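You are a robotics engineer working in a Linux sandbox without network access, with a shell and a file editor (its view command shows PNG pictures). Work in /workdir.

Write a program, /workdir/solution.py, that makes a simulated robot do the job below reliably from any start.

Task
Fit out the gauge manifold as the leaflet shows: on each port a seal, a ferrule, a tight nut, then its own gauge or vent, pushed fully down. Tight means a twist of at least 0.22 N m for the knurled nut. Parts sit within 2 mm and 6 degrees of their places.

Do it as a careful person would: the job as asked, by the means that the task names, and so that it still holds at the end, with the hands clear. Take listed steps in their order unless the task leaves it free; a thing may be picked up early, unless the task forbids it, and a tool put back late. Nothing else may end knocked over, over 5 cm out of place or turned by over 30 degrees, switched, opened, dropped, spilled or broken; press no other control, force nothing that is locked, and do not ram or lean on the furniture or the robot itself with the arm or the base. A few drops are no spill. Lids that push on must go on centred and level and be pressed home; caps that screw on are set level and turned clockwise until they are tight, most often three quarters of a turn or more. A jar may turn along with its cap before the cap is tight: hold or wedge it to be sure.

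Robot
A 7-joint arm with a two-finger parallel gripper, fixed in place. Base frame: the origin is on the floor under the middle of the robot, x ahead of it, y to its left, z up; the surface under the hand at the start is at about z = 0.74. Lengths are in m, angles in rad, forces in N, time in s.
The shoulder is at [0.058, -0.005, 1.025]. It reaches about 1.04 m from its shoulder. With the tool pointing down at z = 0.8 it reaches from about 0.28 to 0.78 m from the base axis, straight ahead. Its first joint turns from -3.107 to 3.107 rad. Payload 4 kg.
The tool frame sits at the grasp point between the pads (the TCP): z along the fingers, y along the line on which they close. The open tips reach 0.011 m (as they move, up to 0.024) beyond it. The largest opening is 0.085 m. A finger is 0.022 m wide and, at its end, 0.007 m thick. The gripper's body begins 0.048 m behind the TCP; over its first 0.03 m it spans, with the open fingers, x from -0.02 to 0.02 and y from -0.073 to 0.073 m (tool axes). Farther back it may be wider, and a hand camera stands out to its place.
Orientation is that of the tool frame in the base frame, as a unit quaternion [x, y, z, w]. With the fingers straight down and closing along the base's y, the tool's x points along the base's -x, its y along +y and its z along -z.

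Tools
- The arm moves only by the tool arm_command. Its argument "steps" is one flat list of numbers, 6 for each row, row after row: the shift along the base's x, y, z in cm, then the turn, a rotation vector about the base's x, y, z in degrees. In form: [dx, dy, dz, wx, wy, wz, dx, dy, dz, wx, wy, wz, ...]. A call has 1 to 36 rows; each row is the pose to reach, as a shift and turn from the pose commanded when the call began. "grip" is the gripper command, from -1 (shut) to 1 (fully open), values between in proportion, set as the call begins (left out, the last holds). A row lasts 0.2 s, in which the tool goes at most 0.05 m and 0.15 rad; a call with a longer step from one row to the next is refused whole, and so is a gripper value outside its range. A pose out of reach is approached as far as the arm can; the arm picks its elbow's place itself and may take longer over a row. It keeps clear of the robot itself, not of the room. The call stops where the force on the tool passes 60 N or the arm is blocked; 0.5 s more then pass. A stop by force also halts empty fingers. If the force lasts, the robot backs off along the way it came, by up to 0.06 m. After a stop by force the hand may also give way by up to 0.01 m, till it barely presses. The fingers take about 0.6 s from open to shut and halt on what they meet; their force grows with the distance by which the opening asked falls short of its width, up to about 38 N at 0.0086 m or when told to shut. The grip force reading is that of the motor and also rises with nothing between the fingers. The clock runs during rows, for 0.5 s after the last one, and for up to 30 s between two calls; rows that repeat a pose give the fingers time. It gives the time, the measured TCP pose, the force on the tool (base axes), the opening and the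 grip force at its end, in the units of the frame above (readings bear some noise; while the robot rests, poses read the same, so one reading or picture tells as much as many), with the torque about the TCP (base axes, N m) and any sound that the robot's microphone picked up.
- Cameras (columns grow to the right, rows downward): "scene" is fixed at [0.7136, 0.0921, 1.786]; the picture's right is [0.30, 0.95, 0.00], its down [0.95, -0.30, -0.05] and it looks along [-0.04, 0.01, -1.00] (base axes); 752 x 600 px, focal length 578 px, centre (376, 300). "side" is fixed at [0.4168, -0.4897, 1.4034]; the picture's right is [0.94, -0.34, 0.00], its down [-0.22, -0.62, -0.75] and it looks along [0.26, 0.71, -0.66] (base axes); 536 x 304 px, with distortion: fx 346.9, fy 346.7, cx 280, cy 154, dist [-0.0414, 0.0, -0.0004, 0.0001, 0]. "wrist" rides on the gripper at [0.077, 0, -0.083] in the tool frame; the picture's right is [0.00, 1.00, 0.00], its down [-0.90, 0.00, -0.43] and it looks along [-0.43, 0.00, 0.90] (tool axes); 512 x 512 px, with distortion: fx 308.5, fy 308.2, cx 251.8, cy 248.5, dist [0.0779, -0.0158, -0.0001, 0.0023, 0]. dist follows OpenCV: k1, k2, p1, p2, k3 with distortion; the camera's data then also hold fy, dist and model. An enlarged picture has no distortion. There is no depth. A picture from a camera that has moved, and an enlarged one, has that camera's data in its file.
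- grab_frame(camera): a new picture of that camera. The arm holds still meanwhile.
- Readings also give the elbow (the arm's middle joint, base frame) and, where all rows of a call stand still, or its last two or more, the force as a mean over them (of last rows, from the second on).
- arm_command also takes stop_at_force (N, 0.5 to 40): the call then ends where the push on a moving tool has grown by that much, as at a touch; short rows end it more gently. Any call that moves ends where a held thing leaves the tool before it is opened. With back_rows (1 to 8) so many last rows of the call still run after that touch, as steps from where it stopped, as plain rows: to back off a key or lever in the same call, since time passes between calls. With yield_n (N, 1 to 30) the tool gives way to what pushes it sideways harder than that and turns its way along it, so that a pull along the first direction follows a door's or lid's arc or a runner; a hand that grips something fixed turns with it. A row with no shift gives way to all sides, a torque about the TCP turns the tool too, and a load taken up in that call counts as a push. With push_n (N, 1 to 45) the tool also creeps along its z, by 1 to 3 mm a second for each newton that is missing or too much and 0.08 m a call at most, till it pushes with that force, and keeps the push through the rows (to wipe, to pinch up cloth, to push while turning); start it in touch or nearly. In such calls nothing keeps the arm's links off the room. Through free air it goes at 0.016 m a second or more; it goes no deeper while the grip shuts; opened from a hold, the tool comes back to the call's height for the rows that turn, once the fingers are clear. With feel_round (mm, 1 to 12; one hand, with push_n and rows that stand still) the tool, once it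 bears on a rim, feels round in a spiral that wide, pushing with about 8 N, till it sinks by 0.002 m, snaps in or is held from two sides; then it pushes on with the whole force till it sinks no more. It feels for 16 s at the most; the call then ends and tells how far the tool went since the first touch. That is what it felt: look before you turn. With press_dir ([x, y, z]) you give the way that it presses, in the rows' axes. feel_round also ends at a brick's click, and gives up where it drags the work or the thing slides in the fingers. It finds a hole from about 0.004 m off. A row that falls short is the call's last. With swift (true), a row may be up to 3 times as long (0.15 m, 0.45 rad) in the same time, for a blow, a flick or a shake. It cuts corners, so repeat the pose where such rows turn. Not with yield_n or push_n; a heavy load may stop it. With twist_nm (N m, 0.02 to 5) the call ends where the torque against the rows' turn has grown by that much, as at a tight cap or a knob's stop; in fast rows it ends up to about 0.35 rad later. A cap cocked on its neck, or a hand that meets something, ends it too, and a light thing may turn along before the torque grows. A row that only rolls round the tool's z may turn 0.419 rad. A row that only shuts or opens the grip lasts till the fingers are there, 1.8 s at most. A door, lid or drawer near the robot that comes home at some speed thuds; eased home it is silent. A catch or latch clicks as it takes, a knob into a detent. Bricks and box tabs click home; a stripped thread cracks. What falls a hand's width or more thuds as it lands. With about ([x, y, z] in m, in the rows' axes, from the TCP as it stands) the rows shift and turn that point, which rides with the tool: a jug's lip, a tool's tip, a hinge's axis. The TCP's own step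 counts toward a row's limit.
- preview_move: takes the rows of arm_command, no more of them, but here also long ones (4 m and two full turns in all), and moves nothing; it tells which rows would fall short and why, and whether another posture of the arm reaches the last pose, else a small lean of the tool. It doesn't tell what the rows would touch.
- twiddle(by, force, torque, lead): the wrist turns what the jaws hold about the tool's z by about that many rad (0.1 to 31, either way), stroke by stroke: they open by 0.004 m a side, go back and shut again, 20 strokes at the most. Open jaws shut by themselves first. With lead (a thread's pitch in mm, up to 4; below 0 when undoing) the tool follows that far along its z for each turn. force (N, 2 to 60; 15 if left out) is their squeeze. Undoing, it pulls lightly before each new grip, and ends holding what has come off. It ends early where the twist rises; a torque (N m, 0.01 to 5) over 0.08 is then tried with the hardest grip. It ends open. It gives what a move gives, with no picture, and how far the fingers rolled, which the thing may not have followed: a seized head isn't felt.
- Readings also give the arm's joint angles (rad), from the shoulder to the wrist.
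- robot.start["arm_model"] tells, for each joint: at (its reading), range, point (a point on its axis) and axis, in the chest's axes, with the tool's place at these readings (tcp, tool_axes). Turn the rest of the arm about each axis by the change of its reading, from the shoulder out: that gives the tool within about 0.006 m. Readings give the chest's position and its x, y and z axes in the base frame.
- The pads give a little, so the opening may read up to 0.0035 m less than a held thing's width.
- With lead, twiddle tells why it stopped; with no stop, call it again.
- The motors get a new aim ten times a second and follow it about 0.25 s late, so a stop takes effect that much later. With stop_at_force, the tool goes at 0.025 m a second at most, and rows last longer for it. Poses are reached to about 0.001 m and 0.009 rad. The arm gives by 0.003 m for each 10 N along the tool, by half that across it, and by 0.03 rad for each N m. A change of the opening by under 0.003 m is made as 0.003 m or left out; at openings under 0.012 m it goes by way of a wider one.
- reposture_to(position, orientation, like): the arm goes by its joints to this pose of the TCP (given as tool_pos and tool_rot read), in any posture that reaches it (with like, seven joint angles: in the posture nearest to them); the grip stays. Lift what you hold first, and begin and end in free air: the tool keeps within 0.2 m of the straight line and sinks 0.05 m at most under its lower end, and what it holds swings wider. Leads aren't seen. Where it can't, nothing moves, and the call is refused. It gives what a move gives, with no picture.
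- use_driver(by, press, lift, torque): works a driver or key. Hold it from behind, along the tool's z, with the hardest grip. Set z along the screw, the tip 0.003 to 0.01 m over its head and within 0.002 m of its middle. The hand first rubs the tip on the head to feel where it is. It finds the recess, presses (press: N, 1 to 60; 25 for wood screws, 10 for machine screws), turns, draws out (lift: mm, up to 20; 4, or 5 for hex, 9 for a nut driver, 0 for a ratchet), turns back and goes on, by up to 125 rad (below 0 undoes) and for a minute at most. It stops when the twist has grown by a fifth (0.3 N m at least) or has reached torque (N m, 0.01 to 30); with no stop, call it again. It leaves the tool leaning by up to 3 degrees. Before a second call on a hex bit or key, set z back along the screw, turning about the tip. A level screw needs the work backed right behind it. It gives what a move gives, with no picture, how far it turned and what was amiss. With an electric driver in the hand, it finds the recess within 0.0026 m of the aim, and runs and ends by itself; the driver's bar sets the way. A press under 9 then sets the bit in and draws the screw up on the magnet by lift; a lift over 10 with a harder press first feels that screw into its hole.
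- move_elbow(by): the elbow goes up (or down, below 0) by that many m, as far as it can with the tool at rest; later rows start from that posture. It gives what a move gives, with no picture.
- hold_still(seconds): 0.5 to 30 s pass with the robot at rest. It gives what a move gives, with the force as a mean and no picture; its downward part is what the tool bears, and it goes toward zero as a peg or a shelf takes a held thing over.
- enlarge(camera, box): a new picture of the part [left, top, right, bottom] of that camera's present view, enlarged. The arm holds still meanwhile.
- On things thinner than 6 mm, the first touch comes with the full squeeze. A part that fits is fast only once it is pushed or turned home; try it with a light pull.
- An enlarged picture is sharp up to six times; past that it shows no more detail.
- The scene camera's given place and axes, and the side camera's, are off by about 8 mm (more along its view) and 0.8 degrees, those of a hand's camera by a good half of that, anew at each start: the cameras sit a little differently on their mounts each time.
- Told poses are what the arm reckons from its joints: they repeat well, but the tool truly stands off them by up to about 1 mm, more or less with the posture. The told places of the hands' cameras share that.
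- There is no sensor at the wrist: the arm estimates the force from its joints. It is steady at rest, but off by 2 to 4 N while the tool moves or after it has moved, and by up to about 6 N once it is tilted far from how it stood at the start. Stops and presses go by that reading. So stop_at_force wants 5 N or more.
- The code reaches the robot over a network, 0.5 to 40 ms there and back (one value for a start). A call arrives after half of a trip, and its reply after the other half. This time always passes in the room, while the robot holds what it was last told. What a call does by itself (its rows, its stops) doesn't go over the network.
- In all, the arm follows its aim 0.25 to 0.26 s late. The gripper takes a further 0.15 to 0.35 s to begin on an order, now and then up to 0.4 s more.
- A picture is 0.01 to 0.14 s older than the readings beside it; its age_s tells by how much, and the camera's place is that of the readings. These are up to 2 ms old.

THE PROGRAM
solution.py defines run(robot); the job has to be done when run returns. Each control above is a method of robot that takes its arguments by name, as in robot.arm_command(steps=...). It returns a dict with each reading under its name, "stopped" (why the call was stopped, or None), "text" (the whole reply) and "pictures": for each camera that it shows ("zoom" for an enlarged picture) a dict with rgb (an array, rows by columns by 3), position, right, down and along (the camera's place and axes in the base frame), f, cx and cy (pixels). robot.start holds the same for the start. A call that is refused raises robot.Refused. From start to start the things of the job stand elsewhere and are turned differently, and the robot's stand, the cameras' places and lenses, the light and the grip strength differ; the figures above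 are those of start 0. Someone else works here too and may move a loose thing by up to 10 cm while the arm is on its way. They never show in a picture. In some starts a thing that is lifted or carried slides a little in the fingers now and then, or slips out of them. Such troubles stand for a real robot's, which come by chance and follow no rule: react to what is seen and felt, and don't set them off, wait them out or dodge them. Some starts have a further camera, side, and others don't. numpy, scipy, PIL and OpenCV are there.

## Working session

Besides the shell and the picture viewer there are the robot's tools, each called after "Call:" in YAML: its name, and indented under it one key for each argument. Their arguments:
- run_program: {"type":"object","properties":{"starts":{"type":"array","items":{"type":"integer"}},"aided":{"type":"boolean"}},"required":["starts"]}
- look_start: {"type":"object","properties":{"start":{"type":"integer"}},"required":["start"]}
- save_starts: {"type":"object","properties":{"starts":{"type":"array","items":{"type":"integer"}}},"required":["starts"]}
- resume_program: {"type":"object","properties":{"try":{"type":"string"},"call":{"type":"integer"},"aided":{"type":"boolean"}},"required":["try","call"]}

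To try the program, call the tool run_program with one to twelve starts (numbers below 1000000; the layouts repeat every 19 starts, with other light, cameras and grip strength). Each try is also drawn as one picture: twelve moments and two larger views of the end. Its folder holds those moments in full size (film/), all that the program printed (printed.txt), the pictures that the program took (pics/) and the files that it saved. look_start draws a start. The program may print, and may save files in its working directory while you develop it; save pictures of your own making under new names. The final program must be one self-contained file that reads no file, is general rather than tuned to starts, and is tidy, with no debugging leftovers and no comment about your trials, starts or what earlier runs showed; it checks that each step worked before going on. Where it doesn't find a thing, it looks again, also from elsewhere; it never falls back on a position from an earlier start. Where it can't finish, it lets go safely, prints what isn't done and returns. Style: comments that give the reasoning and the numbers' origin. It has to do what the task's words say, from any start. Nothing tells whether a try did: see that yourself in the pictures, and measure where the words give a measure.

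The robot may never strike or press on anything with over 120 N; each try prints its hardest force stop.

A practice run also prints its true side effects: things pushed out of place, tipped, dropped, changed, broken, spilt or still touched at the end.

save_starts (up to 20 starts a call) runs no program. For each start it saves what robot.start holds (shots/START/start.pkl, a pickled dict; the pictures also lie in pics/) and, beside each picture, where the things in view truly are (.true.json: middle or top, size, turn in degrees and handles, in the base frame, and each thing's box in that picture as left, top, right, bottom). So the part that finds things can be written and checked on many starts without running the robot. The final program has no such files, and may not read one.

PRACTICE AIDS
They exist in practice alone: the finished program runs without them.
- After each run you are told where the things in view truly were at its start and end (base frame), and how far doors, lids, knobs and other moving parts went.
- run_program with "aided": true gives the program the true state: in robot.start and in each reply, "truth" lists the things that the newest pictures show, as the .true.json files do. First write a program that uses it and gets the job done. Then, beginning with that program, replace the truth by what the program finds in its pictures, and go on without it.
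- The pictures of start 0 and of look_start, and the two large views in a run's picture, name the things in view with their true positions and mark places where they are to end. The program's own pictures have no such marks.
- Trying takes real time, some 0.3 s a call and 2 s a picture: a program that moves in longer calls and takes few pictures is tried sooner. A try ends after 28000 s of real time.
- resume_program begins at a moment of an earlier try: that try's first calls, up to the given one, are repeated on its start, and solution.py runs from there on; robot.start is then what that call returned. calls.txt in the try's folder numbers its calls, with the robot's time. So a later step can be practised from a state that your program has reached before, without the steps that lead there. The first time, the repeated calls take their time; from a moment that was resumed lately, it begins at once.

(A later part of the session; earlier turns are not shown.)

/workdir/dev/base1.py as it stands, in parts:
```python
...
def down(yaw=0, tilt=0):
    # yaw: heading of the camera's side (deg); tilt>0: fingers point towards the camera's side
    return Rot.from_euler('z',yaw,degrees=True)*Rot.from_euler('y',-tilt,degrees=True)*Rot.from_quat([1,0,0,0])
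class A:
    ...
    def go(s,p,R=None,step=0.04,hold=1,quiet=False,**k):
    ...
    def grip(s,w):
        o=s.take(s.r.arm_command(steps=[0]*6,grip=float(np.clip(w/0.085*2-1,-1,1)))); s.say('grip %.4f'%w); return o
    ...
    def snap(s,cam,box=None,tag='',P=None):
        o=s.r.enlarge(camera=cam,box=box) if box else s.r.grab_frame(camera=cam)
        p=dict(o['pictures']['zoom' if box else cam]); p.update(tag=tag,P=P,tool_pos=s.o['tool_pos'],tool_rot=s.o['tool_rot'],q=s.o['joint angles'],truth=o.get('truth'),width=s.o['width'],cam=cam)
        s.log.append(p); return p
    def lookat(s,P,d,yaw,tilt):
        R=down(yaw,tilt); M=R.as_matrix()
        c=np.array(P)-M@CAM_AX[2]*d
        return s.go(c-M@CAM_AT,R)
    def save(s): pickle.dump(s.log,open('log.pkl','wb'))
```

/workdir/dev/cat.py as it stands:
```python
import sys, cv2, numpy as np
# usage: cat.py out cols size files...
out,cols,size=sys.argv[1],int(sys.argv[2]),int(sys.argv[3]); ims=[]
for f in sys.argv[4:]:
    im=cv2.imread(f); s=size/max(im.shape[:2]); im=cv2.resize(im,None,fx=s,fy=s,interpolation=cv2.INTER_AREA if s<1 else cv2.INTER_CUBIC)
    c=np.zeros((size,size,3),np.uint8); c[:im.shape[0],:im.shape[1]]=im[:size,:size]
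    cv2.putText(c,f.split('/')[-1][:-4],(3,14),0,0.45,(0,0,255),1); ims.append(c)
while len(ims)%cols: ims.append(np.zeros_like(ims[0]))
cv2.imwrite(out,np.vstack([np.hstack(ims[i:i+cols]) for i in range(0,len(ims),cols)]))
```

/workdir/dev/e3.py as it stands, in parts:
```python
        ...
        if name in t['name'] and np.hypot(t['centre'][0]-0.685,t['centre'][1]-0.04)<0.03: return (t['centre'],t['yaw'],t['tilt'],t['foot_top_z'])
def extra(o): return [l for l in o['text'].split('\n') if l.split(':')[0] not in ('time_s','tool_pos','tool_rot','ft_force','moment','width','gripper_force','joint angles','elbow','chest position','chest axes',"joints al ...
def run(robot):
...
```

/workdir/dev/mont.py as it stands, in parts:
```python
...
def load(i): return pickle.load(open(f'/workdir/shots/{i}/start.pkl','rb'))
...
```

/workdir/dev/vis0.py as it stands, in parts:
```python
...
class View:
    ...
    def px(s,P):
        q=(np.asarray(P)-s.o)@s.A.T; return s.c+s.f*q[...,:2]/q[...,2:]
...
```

View /workdir/v/a.png

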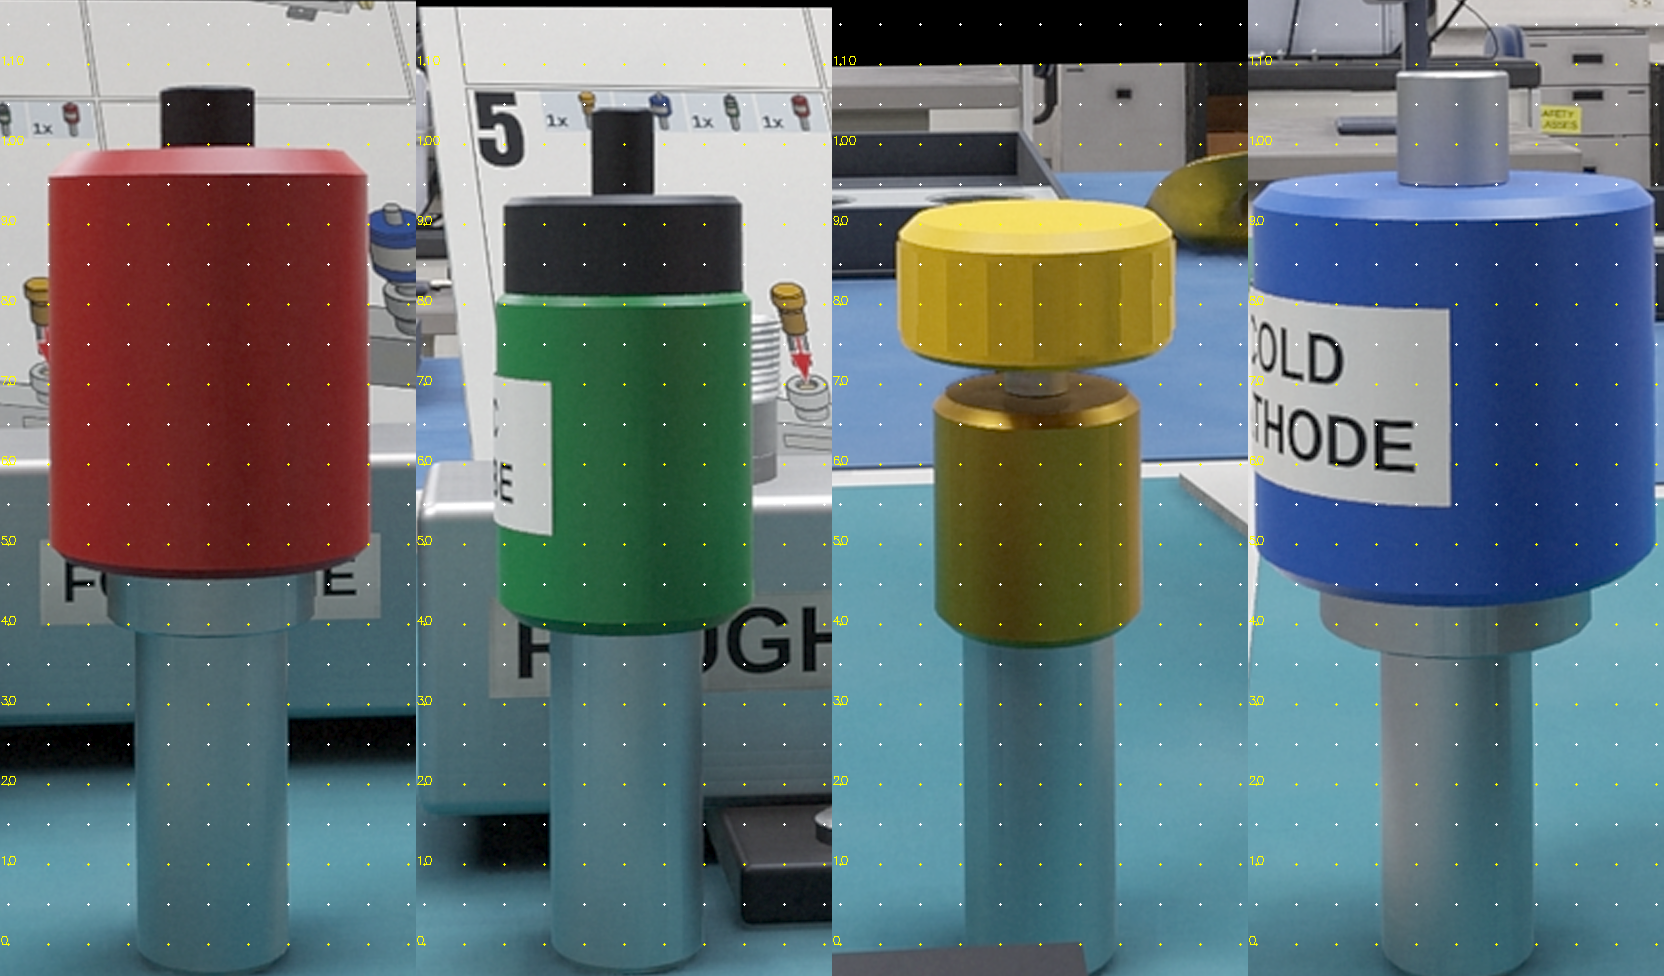

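```bash
cd /workdir; python3 - <<'E'
import pickle,glob
seen={}
for f in glob.glob('runs/*/log.pkl'):
    for p in pickle.load(open(f,'rb')):
        for t in p['truth'] or []: seen.setdefault(t['name'],t)
for t in seen.values(): print(t)
E
cat > dev/e4.py <<'E'
def run(robot):
    a=A(robot)
    a.go([0.55,0.1,1.0],down(100,0),quiet=True); a.go([0.6,0.0,1.0],down(0,0),quiet=True)
    def shot(tag):
        p=robot.start['pictures']['scene']; q=a.p-a.R.as_matrix()[:,2]*0.13-p['position']; z=q@p['along']; u=p['cx']+p['f']*(q@p['right'])/z; v=p['cy']+p['f']*(q@p['down'])/z
        a.snap('scene',[int(u-140),int(v-140),int(u+140),int(v+140)],tag)
    a.go([0.75,0.1,1.1],down(0,90)); 
    for w in (0.085,0.05,0.02): a.grip(w); shot('hand')
    a.go([0.75,0.1,1.1],Rot.from_euler('x',90,degrees=True)*down(0,90)); shot('hand')
    a.go([0.75,0.1,1.1],down(0,90),quiet=True); a.go([0.6,0.0,1.0],down(0,0),quiet=True,grip=1)
    for P in ([0.55,-0.1,1.0],[0.55,0.15,1.0],[0.55,0.4,1.0],[0.55,0.15,1.15]):
        a.go(P,down(np.degrees(np.arctan2(P[1],P[0])),25)); a.snap('wrist',[0,0,512,512],'survey')
    a.go([0.6,-0.25,0.9],down(40,70)); a.snap('wrist',[0,0,512,512],'leaflet')
    a.go([0.85,-0.25,0.9],down(60,70)); a.snap('wrist',[0,0,512,512],'leaflet')
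    a.go([0.6,-0.25,1.0],down(0,25)); a.go([0.6,0.4,1.0],down(20,25)); a.lookat([0.69,0.47,0.77],0.2,20,50); a.snap('wrist',[0,0,512,512],'rack')
    a.save()
E
cat dev/base1.py dev/e4.py > solution.py
```

```text
{'name': 'rubber seal', 'centre': [0.741, -0.129, 0.757], 'size': [0.028, 0.028, 0.004], 'yaw': -98.0, 'tilt': 0, 'foot_top_z': [0.755, 0.759]}
{'name': 'brass ferrule', 'centre': [0.728, 0.135, 0.745], 'size': [0.028, 0.028, 0.01], 'yaw': 113.0, 'tilt': 0, 'foot_top_z': [0.74, 0.75]}
{'name': 'thermal gauge', 'centre': [0.585, 0.206, 0.794], 'size': [0.04, 0.04, 0.108], 'yaw': 79.0, 'tilt': 0, 'foot_top_z': [0.74, 0.848]}
{'name': 'thermocouple gauge', 'centre': [0.634, 0.291, 0.793], 'size': [0.032, 0.032, 0.105], 'yaw': 178.0, 'tilt': 0, 'foot_top_z': [0.74, 0.845]}
{'name': 'cold cathode gauge', 'centre': [0.795, 0.562, 0.795], 'size': [0.05, 0.05, 0.11], 'yaw': -150.0, 'tilt': 0, 'foot_top_z': [0.74, 0.85]}
{'name': 'vent fitting', 'centre': [0.812, 0.394, 0.786], 'size': [0.034, 0.034, 0.092], 'yaw': 4.0, 'tilt': 0, 'foot_top_z': [0.74, 0.832]}
{'name': 'knurled nut', 'centre': [0.581, 0.083, 0.749], 'size': [0.041, 0.041, 0.018], 'yaw': 25.0, 'tilt': 0, 'foot_top_z': [0.74, 0.758]}
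```

Call:
run_program:
  starts: [0]
  aided: true

```text
start 0: the program ran to its end; ended at 49 s after 29 calls; force stops 0; side effects: none; picture: runs/013_start0/film.png
truly, at the start (base frame, m): rubber seal middle [0.741, -0.128, 0.757], turned -98.0 degrees; brass ferrule middle [0.728, 0.135, 0.745], turned 113.0 degrees; thermal gauge middle [0.585, 0.206, 0.794], turned 79.0 degrees; rubber seal middle [0.749, -0.069, 0.757], turned -98.0 degrees; brass ferrule middle [0.511, 0.061, 0.745], turned -15.0 degrees; thermocouple gauge middle [0.634, 0.291, 0.793], turned 178.0 degrees; rubber seal middle [0.682, -0.12, 0.757], turned -98.0 degrees; brass ferrule middle [0.571, 0.437, 0.745], turned 134.0 degrees; cold cathode gauge middle [0.795, 0.562, 0.795], turned -150.0 degrees; rubber seal middle [0.69, -0.061, 0.757], turned -98.0 degrees; brass ferrule middle [0.554, 0.274, 0.745], turned 85.0 degrees; vent fitting middle [0.812, 0.394, 0.786], turned 4.0 degrees; knurled nut middle [0.581, 0.083, 0.749], turned 25.0 degrees; knurled nut middle [0.777, 0.028, 0.749], turned -146.0 degrees; knurled nut middle [0.786, 0.149, 0.749], turned -101.0 degrees; knurled nut middle [0.575, -0.137, 0.749], turned -13.0 degrees
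truly, at the end (base frame, m): rubber seal middle [0.741, -0.128, 0.757], turned -98.0 degrees; brass ferrule middle [0.728, 0.135, 0.745], turned 113.0 degrees; thermal gauge middle [0.585, 0.206, 0.794], turned 79.0 degrees; rubber seal middle [0.749, -0.069, 0.757], turned -98.0 degrees; brass ferrule middle [0.511, 0.061, 0.745], turned -15.0 degrees; thermocouple gauge middle [0.634, 0.291, 0.793], turned 178.0 degrees; rubber seal middle [0.682, -0.12, 0.757], turned -98.0 degrees; brass ferrule middle [0.571, 0.437, 0.745], turned 134.0 degrees; cold cathode gauge middle [0.795, 0.562, 0.795], turned -150.0 degrees; rubber seal middle [0.69, -0.061, 0.757], turned -98.0 degrees; brass ferrule middle [0.554, 0.274, 0.745], turned 85.0 degrees; vent fitting middle [0.812, 0.394, 0.786], turned 4.0 degrees; knurled nut middle [0.581, 0.083, 0.749], turned 25.0 degrees; knurled nut middle [0.777, 0.028, 0.749], turned -146.0 degrees; knurled nut middle [0.786, 0.149, 0.749], turned -101.0 degrees; knurled nut middle [0.575, -0.137, 0.749], turned -13.0 degrees
go [0.75 0.1  1.1 ] [0.7497, 0.1002, 1.1002] F [-0.7, -3.0, -0.9] M [0.15, -0.29, 0.63] w 0.0851 0.1 q [0.846, 0.75, 0.878, 2.046, -0.131, -0.953, -0.478] 
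grip 0.0850 [0.7496, 0.1003, 1.1001] F [-0.5, -2.5, 1.3] M [0.13, 0.0, 0.62] w 0.0851 0.0 q [0.857, 0.757, 0.895, 2.046, -0.126, -0.951, -0.494] 
grip 0.0500 [0.7496, 0.1003, 1.1001] F [-0.3, -2.5, 1.3] M [0.13, -0.01, 0.62] w 0.0499 0.1 q [0.857, 0.757, 0.895, 2.046, -0.126, -0.951, -0.494] 
grip 0.0200 [0.7496, 0.1003, 1.1001] F [-0.2, -2.4, 1.3] M [0.13, -0.01, 0.61] w 0.02 0.1 q [0.857, 0.757, 0.895, 2.046, -0.126, -0.951, -0.494] 
go [0.75 0.1  1.1 ] [0.7508, 0.0992, 1.1003] F [-2.4, -2.5, -0.9] M [0.0, -0.24, 0.35] w 0.02 0.1 q [0.496, 0.607, 0.335, 2.028, -0.257, -1.004, -1.632] 
go [ 0.55 -0.1   1.  ] [0.5501, -0.1004, 1.0001] F [1.1, -0.2, 0.6] M [0.14, 0.23, -0.02] w 0.0851 0.1 q [-0.332, 0.236, -0.147, 1.852, 0.047, 0.621, -0.019] 
go [0.55 0.15 1.  ] [0.5497, 0.1511, 0.9999] F [-0.6, -0.3, -0.2] M [0.07, -0.04, 0.07] w 0.0851 0.0 q [0.08, 0.274, -0.291, 1.806, 0.192, 0.646, -0.209] 
go [0.55 0.4  1.  ] [0.5499, 0.3998, 0.9998] F [0.8, 0.5, 0.3] M [0.05, 0.08, -0.03] w 0.0851 0.1 q [0.461, 0.546, -0.389, 1.412, 0.358, 0.796, -0.319] 
go [0.55 0.15 1.15] [0.5507, 0.1501, 1.1508] F [-1.1, -0.1, 0.1] M [0.11, -0.18, -0.03] w 0.0851 0.1 q [0.04, 0.178, -0.321, 1.429, 0.093, 1.107, -0.099] 
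go [ 0.6  -0.25  0.9 ] [0.6004, -0.2498, 0.8997] F [-1.6, -0.1, -0.2] M [0.05, -0.29, -0.07] w 0.0851 0.0 q [-1.487, 1.354, -1.145, 1.491, -0.176, 0.735, 1.773] 
go [ 0.85 -0.25  0.9 ] [0.7807, -0.2492, 0.8997] F [-1.4, -1.8, 0.7] M [0.12, -0.11, 0.04] w 0.0851 0.0 q [-0.74, 1.6, -1.086, 0.066, -0.134, 1.606, 1.653] 
go [ 0.6  -0.25  1.  ] [0.6001, -0.2505, 1.0007] F [0.7, -1.0, 0.4] M [0.3, 0.24, 0.06] w 0.0851 0.0 q [-0.826, 0.51, -0.435, 1.477, 0.016, 0.808, 0.471] 
go [0.6 0.4 1. ] [0.6002, 0.3991, 0.9985] F [-0.4, 0.0, -1.4] M [0.24, -0.09, 0.08] w 0.0851 0.1 q [0.525, 0.649, -0.33, 1.22, 0.456, 0.932, -0.613] 
go [0.6251 0.4464 0.8396] [0.6251, 0.4469, 0.84] F [1.8, -2.4, 0.7] M [0.33, 0.14, 0.32] w 0.0851 0.0 q [1.309, 1.025, 0.84, 1.688, 0.78, -0.223, -1.548]
```

```bash
cd /workdir; R=$(ls -d runs/* | tail -1); echo $R; cat > dev/hand.py <<'E'
import sys; sys.path.insert(0,'dev')
from vis0 import *
L=pickle.load(open(sys.argv[1]+'/log.pkl','rb')); ims=[]
for i,p in enumerate([p for p in L if p['tag']=='hand']):
    v=View(p); M=Rot.from_quat(p['tool_rot']).as_matrix(); e=M[:,1 if i<3 else 0]; k=2.6
    s=np.arange(-80*k,80*k)/k/1000 if i<3 else np.arange(-60*k,120*k)/k/1000; z=np.arange(-330*k,50*k)/k/1000
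    G=np.array(p['tool_pos'])+s[None,:,None]*e+z[:,None,None]*M[:,2]; u=v.px(G).astype(np.float32)
    im=cv2.remap(np.ascontiguousarray(v.rgb[:,:,::-1]),u[...,0],u[...,1],cv2.INTER_CUBIC); im=(255*(im/255)**0.6).astype(np.uint8)
    for zz in range(-320,50,20):
        y=int((zz+330)*k); cv2.putText(im,str(zz),(0,y),0,0.35,(0,0,255),1)
        for ss in range(-80,121,20): cv2.circle(im,(int((ss-s[0]*1000)*k),y),1 if ss else 2,(0,0,255),-1)
    ims.append(im)
cv2.imwrite('v/a.png',np.hstack(ims))
seen={}
for p in L:
    for t in p['truth'] or []: seen.setdefault(t['name'],t)
print([t for n,t in seen.items() if n[:3] not in ('rub','bra','the','col','ven','knu')])
E
python3 dev/hand.py $R; python3 dev/cat.py v/b.png 4 400 $(ls $R/pics/*zoom.png | tail -7)
```

```text
runs/013_start0
[]
```

View /workdir/v/a.png

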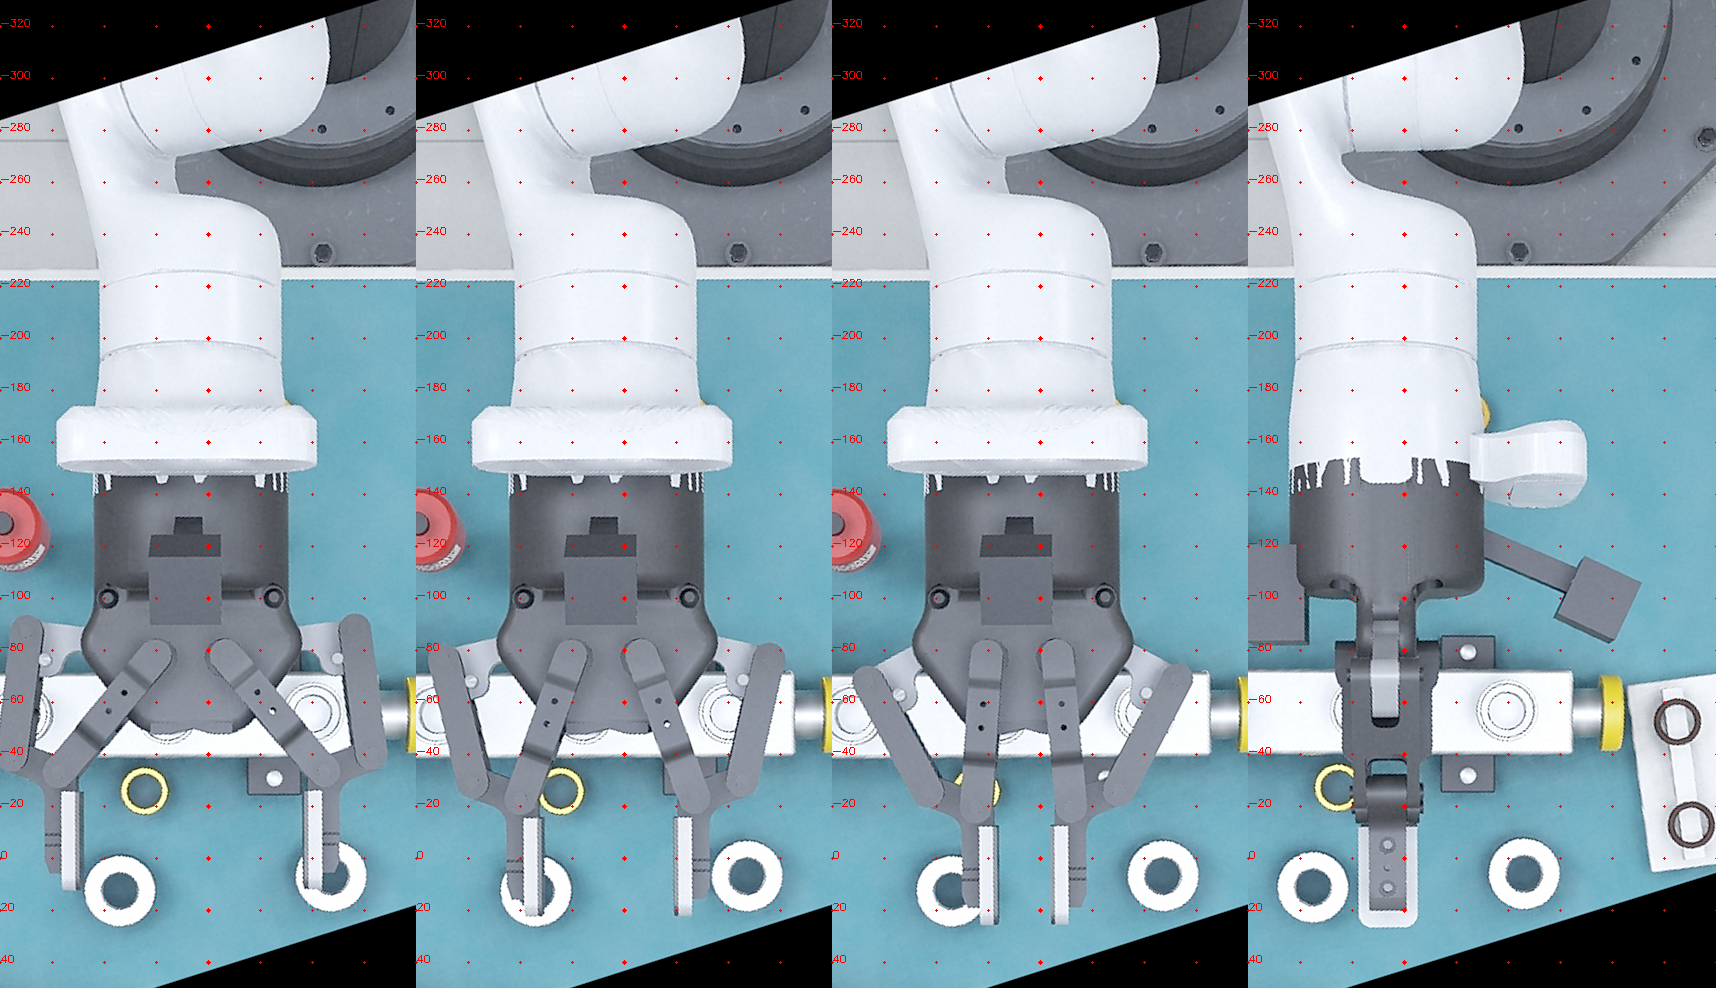

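View /workdir/v/b.png

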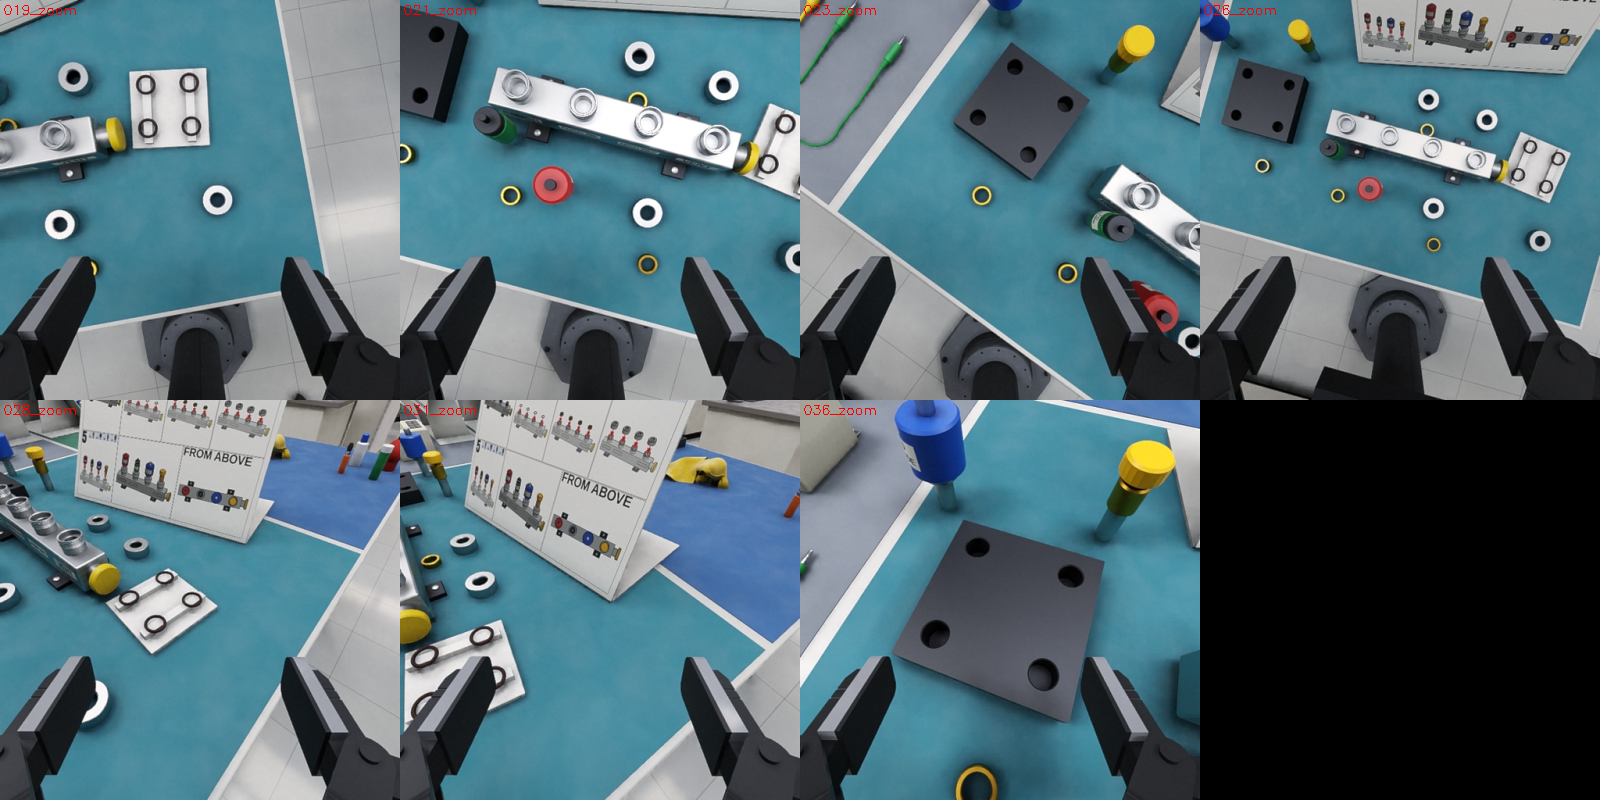

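```bash
cd /workdir; ls; ls dev runs; cat dev/base1.py; cat dev/vis0.py; cat dev/mont.py; cat dev/cat.py
```

```text
dev
pics
runs
shots
solution.py
start0
v
dev:
ba0.py
base0.py
base1.py
cat.py
e1.py
e2.py
e3.py
e4.py
hand.py
mont.py
prof.py
vis0.py

runs:
002_start0
003_start0
004_start0
005_start0
006_start0
007_start0
008_start0
009_start0
010_start0
011_start0
012_start0
013_start0
import numpy as np, cv2, pickle
from scipy.spatial.transform import Rotation as Rot
np.set_printoptions(precision=4,suppress=True,linewidth=200)
CAM_AT=np.array([0.077,0,-0.083]); CAM_AX=np.array([[0,1,0],[-0.9031,0,-0.4295],[-0.4295,0,0.9031]])
def down(yaw=0, tilt=0):
    # yaw: heading of the camera's side (deg); tilt>0: fingers point towards the camera's side
    return Rot.from_euler('z',yaw,degrees=True)*Rot.from_euler('y',-tilt,degrees=True)*Rot.from_quat([1,0,0,0])
class A:
    def __init__(s,robot):
        s.r=robot; s.o=robot.start; s.log=[]; s.take(robot.start)
    def take(s,o):
        s.o=o; s.p=np.array(o['tool_pos']); s.R=Rot.from_quat(o['tool_rot'])
        return o
    def say(s,tag=''):
        o=s.o; print(tag,o['tool_pos'],'F',o['ft_force'],'M',o['moment'],'w',o['width'],o['gripper_force'],'q',o['joint angles'],o['stopped'] or '')
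    def go(s,p,R=None,step=0.04,hold=1,quiet=False,**k):
        R=s.R if R is None else R
        d=np.array(p)-s.p; w=(R*s.R.inv()).as_rotvec()
        n=int(max(1,np.ceil(np.linalg.norm(d)/step),np.ceil(np.linalg.norm(w)/0.13)))
        st=[]
        for i in list(range(1,n+1))+[n]*hold: st+=list(d*100*i/n)+list(np.degrees(w)*i/n)
        o=s.take(s.r.arm_command(steps=[float(x) for x in st],**k))
        if not quiet: s.say('go %s'%np.array(p))
        return o
    def grip(s,w):
        o=s.take(s.r.arm_command(steps=[0]*6,grip=float(np.clip(w/0.085*2-1,-1,1)))); s.say('grip %.4f'%w); return o
    def zoom(s,P,half,tag=''):
        R=s.R.as_matrix(); c=s.p+R@CAM_AT
        q=CAM_AX@(R.T@(np.array(P)-c)); z=q[2]; u=251.8+308.5*q[0]/z; v=248.5+308.5*q[1]/z; h=min(256,308.5*half/z)
        u=np.clip(u,h,512-h); v=np.clip(v,h,512-h)
        return s.snap('wrist',[int(u-h),int(v-h),int(u+h),int(v+h)],tag,P)
    def snap(s,cam,box=None,tag='',P=None):
        o=s.r.enlarge(camera=cam,box=box) if box else s.r.grab_frame(camera=cam)
        p=dict(o['pictures']['zoom' if box else cam]); p.update(tag=tag,P=P,tool_pos=s.o['tool_pos'],tool_rot=s.o['tool_rot'],q=s.o['joint angles'],truth=o.get('truth'),width=s.o['width'],cam=cam)
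        s.log.append(p); return p
    def lookat(s,P,d,yaw,tilt):
        R=down(yaw,tilt); M=R.as_matrix()
        c=np.array(P)-M@CAM_AX[2]*d
        return s.go(c-M@CAM_AT,R)
    def save(s): pickle.dump(s.log,open('log.pkl','wb'))
import numpy as np, cv2, pickle
from scipy.spatial.transform import Rotation as Rot
from scipy.optimize import least_squares
from scipy.ndimage import map_coordinates, gaussian_filter
np.set_printoptions(precision=4,suppress=True,linewidth=200)
class View:
    def __init__(s,p,fix=np.zeros(6)):
        s.p=p; s.rgb=p['rgb']; s.f=p['f']; s.c=np.array([p['cx'],p['cy']])-0.5
        U,_,Vt=np.linalg.svd(np.array([p['right'],p['down'],p['along']])); s.A0=U@Vt; s.o0=np.array(p['position']); s.fix(fix)
        s.g=gaussian_filter(s.rgb.astype(np.float32).mean(2),1.0)
    def fix(s,x):
        s.o=s.o0+s.A0.T@x[:3]; s.A=Rot.from_rotvec(x[3:]).as_matrix()@s.A0; return s
    def px(s,P):
        q=(np.asarray(P)-s.o)@s.A.T; return s.c+s.f*q[...,:2]/q[...,2:]
    def ray(s,uv):
        uv=np.asarray(uv,float); return np.concatenate([(uv-s.c)/s.f,np.ones(uv.shape[:-1]+(1,))],-1)@s.A
    def on(s,uv,z):
        d=s.ray(uv); return s.o+d*((z-s.o[2])/d[...,2:])
    def at(s,uv,img=None):
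        return map_coordinates(s.g if img is None else img,[uv[...,1],uv[...,0]],order=1,mode='nearest')
def circ(C,r,n=90):
    a=np.arange(n)*2*np.pi/n; return np.asarray(C)+r*np.stack([np.cos(a),np.sin(a),0*a],1)
def draw(im,v,P,col=(0,0,255),k=1):
    for u in v.px(P): cv2.circle(im,(int(round((u[0]+.5)*k-.5)),int(round((u[1]+.5)*k-.5))),1,col,-1)
def edges(v,C,r,rng,sign=0,n=90,mask=None):
    P=circ(C,r,n); u=v.px(P); t=np.roll(u,-1,0)-np.roll(u,1,0); nr=np.stack([t[:,1],-t[:,0]],1); nr/=np.linalg.norm(nr,axis=1)[:,None]
    if np.sum(nr*(u-u.mean(0)))<0: nr=-nr
    s=np.arange(-rng-1,rng+1.01,0.5); I=v.at(u[:,None]+s[None,:,None]*nr[:,None]); G=(I[:,2:]-I[:,:-2]); s=s[1:-1]
    G=np.abs(G) if sign==0 else G*sign
    pk=np.zeros_like(G,bool); pk[:,1:-1]=(G[:,1:-1]>G[:,:-2])&(G[:,1:-1]>=G[:,2:])
    sc=np.where(pk,G*np.exp(-0.5*(s/rng)**2),0); k=np.clip(sc.argmax(1),1,len(s)-2); i=np.arange(n)
    a,b,c=G[i,k-1],G[i,k],G[i,k+1]; off=s[k]+0.25*(a-c)/np.minimum(a-2*b+c,-1e-6)
    ok=(sc[i,k]>3)&(u>2).all(1)&(u<np.array(v.g.shape[::-1])-3).all(1)
    if mask is not None: ok&=mask
    return ok,u+off[:,None]*nr,nr
import pickle, numpy as np, cv2, sys
def load(i): return pickle.load(open(f'/workdir/shots/{i}/start.pkl','rb'))
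if __name__=='__main__':
    for k in range(0,19,4):
        ims=[]
        for i in range(k,k+4):
            if i>18: ims.append(np.zeros_like(ims[0])); continue
            s=load(i); im=s['pictures']['scene']['rgb'][:,:,::-1].copy()
            print(i,im.shape,list(s['pictures']),s['tool_pos'],s['tool_rot'],np.round(s['pictures']['scene']['position'],2),s['pictures']['scene']['f'],s['pictures']['wrist']['f'],s['pictures']['wrist']['rgb'].shape, s['joint angles'])
            im=cv2.resize(im,(752,600))
            cv2.putText(im,str(i),(10,30),0,1,(0,0,255),2); ims.append(im)
        cv2.imwrite(f'v/m{k}.png',np.vstack([np.hstack(ims[:2]),np.hstack(ims[2:])]))
import sys, cv2, numpy as np
# usage: cat.py out cols size files...
out,cols,size=sys.argv[1],int(sys.argv[2]),int(sys.argv[3]); ims=[]
for f in sys.argv[4:]:
    im=cv2.imread(f); s=size/max(im.shape[:2]); im=cv2.resize(im,None,fx=s,fy=s,interpolation=cv2.INTER_AREA if s<1 else cv2.INTER_CUBIC)
    c=np.zeros((size,size,3),np.uint8); c[:im.shape[0],:im.shape[1]]=im[:size,:size]
    cv2.putText(c,f.split('/')[-1][:-4],(3,14),0,0.45,(0,0,255),1); ims.append(c)
while len(ims)%cols: ims.append(np.zeros_like(ims[0]))
cv2.imwrite(out,np.vstack([np.hstack(ims[i:i+cols]) for i in range(0,len(ims),cols)]))
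```

```bash
cd /workdir; cat dev/ba0.py; python3 -c "
import pickle
d=pickle.load(open('shots/0/start.pkl','rb'))
print(d.keys())
print(d['arm_model'])
for k,v in d['pictures'].items(): print(k,{a:b for a,b in v.items() if a!='rgb'})
print(d['text'][:1500])
"; head -c 1500 shots/0/pics/000_scene.true.json
```

```text
import sys; sys.path.insert(0,'dev')
from vis0 import *
L=pickle.load(open('runs/004_start0/log.pkl','rb'))
V=[View(p) for p in L if p['tag']=='port']
# per view coarse search
def model(x): return [(x[0],0),(x[1],0),(x[2],x[3])]
dim=np.array([0.0157,0.0169,0.011,-0.008])
def coarse(v):
    gx=cv2.Sobel(v.g,cv2.CV_32F,1,0); gy=cv2.Sobel(v.g,cv2.CV_32F,0,1); best=None
    g=np.stack(np.meshgrid(np.arange(-.012,.012,.0003),np.arange(-.012,.012,.0003),np.arange(-.008,.008,.002)),-1).reshape(-1,3)+[0.68,0.042,0.812]
    sc=0
    for r,dz in model(dim)[:2]:
        u=v.px(g[:,None]+circ([0,0,dz],r,48)); t=np.roll(u,-1,1)-np.roll(u,1,1); t/=np.linalg.norm(t,axis=2)[...,None]
        sc=sc+np.sqrt(np.abs(v.at(u,gx)*t[...,1]-v.at(u,gy)*t[...,0])).mean(1)
    return g[sc.argmax()]
Cs=[]
for v in V:
    C=coarse(v)
    for rng in (4,3,2):
        E=[edges(v,C+[0,0,dz],r,rng) for r,dz in model(dim)[:2]]
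        f=lambda C:np.concatenate([((v.px(circ(C+[0,0,dz],r))-e[1])*e[2]).sum(1)[e[0]] for (r,dz),e in zip(model(dim),E)])
        C=least_squares(f,C,loss='cauchy',f_scale=.5,x_scale=1e-3).x
    Cs.append(C); print(C,np.median(np.abs(f(C))))
Es=[[edges(v,C+[0,0,dz],r,2.5 if dz==0 else 4,sign=0 if dz==0 else 1) for r,dz in model(dim)] for v,C in zip(V,Cs)]
def F(x,per=False):
    out=[]
    for v,E in zip(V,Es):
        v.fix(x[:6]); out.append(np.concatenate([((v.px(circ(x[6:9]+[0,0,dz],r))-e[1])*e[2]).sum(1)[e[0]] for (r,dz),e in zip(model(x[9:]),E)]))
    return out if per else np.concatenate(out+[x[:3]/0.004,x[3:6]/0.008])
x=least_squares(F,np.r_[np.zeros(6),np.mean(Cs,0),dim],loss='soft_l1',f_scale=.5,x_scale=1e-3).x
print(x*1000,[round(float(np.median(np.abs(r))),2) for r in F(x,True)])
ims=[]
for v in V:
    im=v.rgb[:,:,::-1].copy()
    for r,dz in model(x[9:]): draw(im,v,circ(x[6:9]+[0,0,dz],r,30))
    ims.append(im[60:420,60:420])
ims.append(ims[0]*0)
cv2.imwrite('v/a.png',np.vstack([np.hstack(ims[i:i+4]) for i in (0,4,8)]))
dict_keys(['stopped', 'text', 'time_s', 'tool_pos', 'tool_rot', 'ft_force', 'moment', 'width', 'gripper_force', 'joint angles', 'elbow', 'chest position', 'chest axes', 'pictures', 'arm_model'])
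{'at': [-0.38293, 0.34802, -1.00705, 1.49941, 0.29339, 1.45665, 2.51293], 'range': [[-3.05433, 3.05433], [-2.19911, 2.19911], [-3.05433, 3.05433], [0.03491, 2.53073], [-3.05433, 3.05433], [-2.04204, 2.04204], [-3.05433, 3.05433]], 'point': [[0.06, 0.0, -0.1284], [0.058, -0.005, 0.0], [0.1221, -0.0377, 0.1978], [0.1853, -0.0595, 0.3974], [0.3491, 0.0677, 0.3753], [0.4339, 0.1299, 0.3632], [0.4336, 0.1301, 0.1957]], 'axis': [[0.0, 0.0, 1.0], [0.3737, 0.9276, 0.0], [-0.3163, 0.1274, -0.9401], [-0.5374, 0.7925, 0.2882], [-0.8023, -0.5858, 0.1147], [-0.5896, 0.8077, 0.001], [0.0012, -0.0003, 1.0]], 'slides': [False, False, False, False, False, False, False], 'tcp': [0.4335, 0.1301, 0.0537], 'tool_axes': [[-1.0, -0.0019, 0.0012], [-0.0019, 1.0, 0.0003], [-0.0012, 0.0003, -1.0]]}
scene {'position': array([0.7136, 0.0921, 1.786 ]), 'right': array([0.3022, 0.9532, 0.    ]), 'down': array([ 0.9522, -0.3019, -0.0468]), 'along': array([-0.0447,  0.0142, -0.9989]), 'f': 577.8, 'cx': 376.0, 'cy': 300.0, 'age_s': 0.064}
wrist {'position': array([0.3562, 0.1296, 1.1619]), 'right': array([-1.6e-03,  1.0e+00, -3.0e-04]), 'down': array([0.9036, 0.0016, 0.4284]), 'along': array([ 4.284e-01,  4.000e-04, -9.036e-01]), 'f': 308.5, 'cx': 251.8, 'cy': 248.5, 'fy': 308.2, 'dist': array([ 0.0779, -0.0158, -0.0001,  0.0023,  0.    ]), 'model': 'radial', 'age_s': 0.029}
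side {'position': array([ 0.4168, -0.4897,  1.4034]), 'right': array([ 0.9402, -0.3405,  0.    ]), 'down': array([-0.2246, -0.6202, -0.7516]), 'along': array([ 0.2559,  0.7067, -0.6596]), 'f': 346.9, 'cx': 280.0, 'cy': 154.0, 'fy': 346.7, 'dist': array([-0.0414,  0.    , -0.0004,  0.0001,  0.    ]), 'model': 'radial', 'age_s': 0.069}
time_s: 0.0
tool_pos: [0.4336, 0.1299, 1.0785]
tool_rot: [-0.001, 1.0, 0.0, -0.001]
ft_force: [0.0, 0.0, 0.0]
moment: [0.0, 0.0, 0.0]
width: 0.0851
gripper_force: 0.1
joint angles: [-0.382, 0.347, -1.007, 1.499, 0.293, 1.457, 2.513]
elbow: [0.1849, -0.059, 1.422]
chest position: [0.0001, -0.0001, 1.0248]
chest axes: [[1.0, -0.0002, 0.0], [0.0002, 1.0, 0.0], [0.0, 0.0, 1.0]]
{"time_s": 0.0, "things": [{"name": "rubber seal", "centre": [0.741, -0.128, 0.757], "size": [0.028, 0.028, 0.004], "yaw": -98.0, "tilt": 0, "foot_top_z": [0.755, 0.759], "box": [258, 371, 273, 386]}, {"name": "brass ferrule", "centre": [0.728, 0.135, 0.745], "size": [0.028, 0.028, 0.01], "yaw": 113.0, "tilt": 0, "foot_top_z": [0.74, 0.75], "box": [397, 319, 413, 335]}, {"name": "thermal gauge", "centre": [0.585, 0.206, 0.794], "size": [0.04, 0.04, 0.108], "yaw": 79.0, "tilt": 0, "foot_top_z": [0.74, 0.848], "box": [408, 220, 434, 247]}, {"name": "rubber seal", "centre": [0.749, -0.069, 0.757], "size": [0.028, 0.028, 0.004], "yaw": -98.0, "tilt": 0, "foot_top_z": [0.755, 0.759], "box": [291, 365, 307, 380]}, {"name": "brass ferrule", "centre": [0.511, 0.061, 0.745], "size": [0.028, 0.028, 0.01], "yaw": -15.0, "tilt": 0, "foot_top_z": [0.74, 0.75], "box": [322, 217, 338, 233]}, {"name": "thermocouple gauge", "centre": [0.634, 0.291, 0.793], "size": [0.032, 0.032, 0.105], "yaw": 178.0, "tilt": 0, "foot_top_z": [0.74, 0.845], "box": [465, 236, 489, 258]}, {"name": "rubber seal",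 "centre": [0.682, -0.12, 0.757], "size": [0.028, 0.028, 0.004], "yaw": -98.0, "tilt": 0, "foot_top_z": [0.755, 0.759], "box": [252, 337, 268, 353]}, {"name": "brass ferrule", "centre": [0.571, 0.437, 0.745], "size": [0.028, 0.028, 0.01], "yaw": 134.0, "tilt": 0, "foot_top_z": [0.74, 0.75], "box": [528, 187, 545, 203]}, {"name": "cold cathode gauge", "centre": [0.795, 0.562, 0.795], "size": [0.05, 0.05, 0
```

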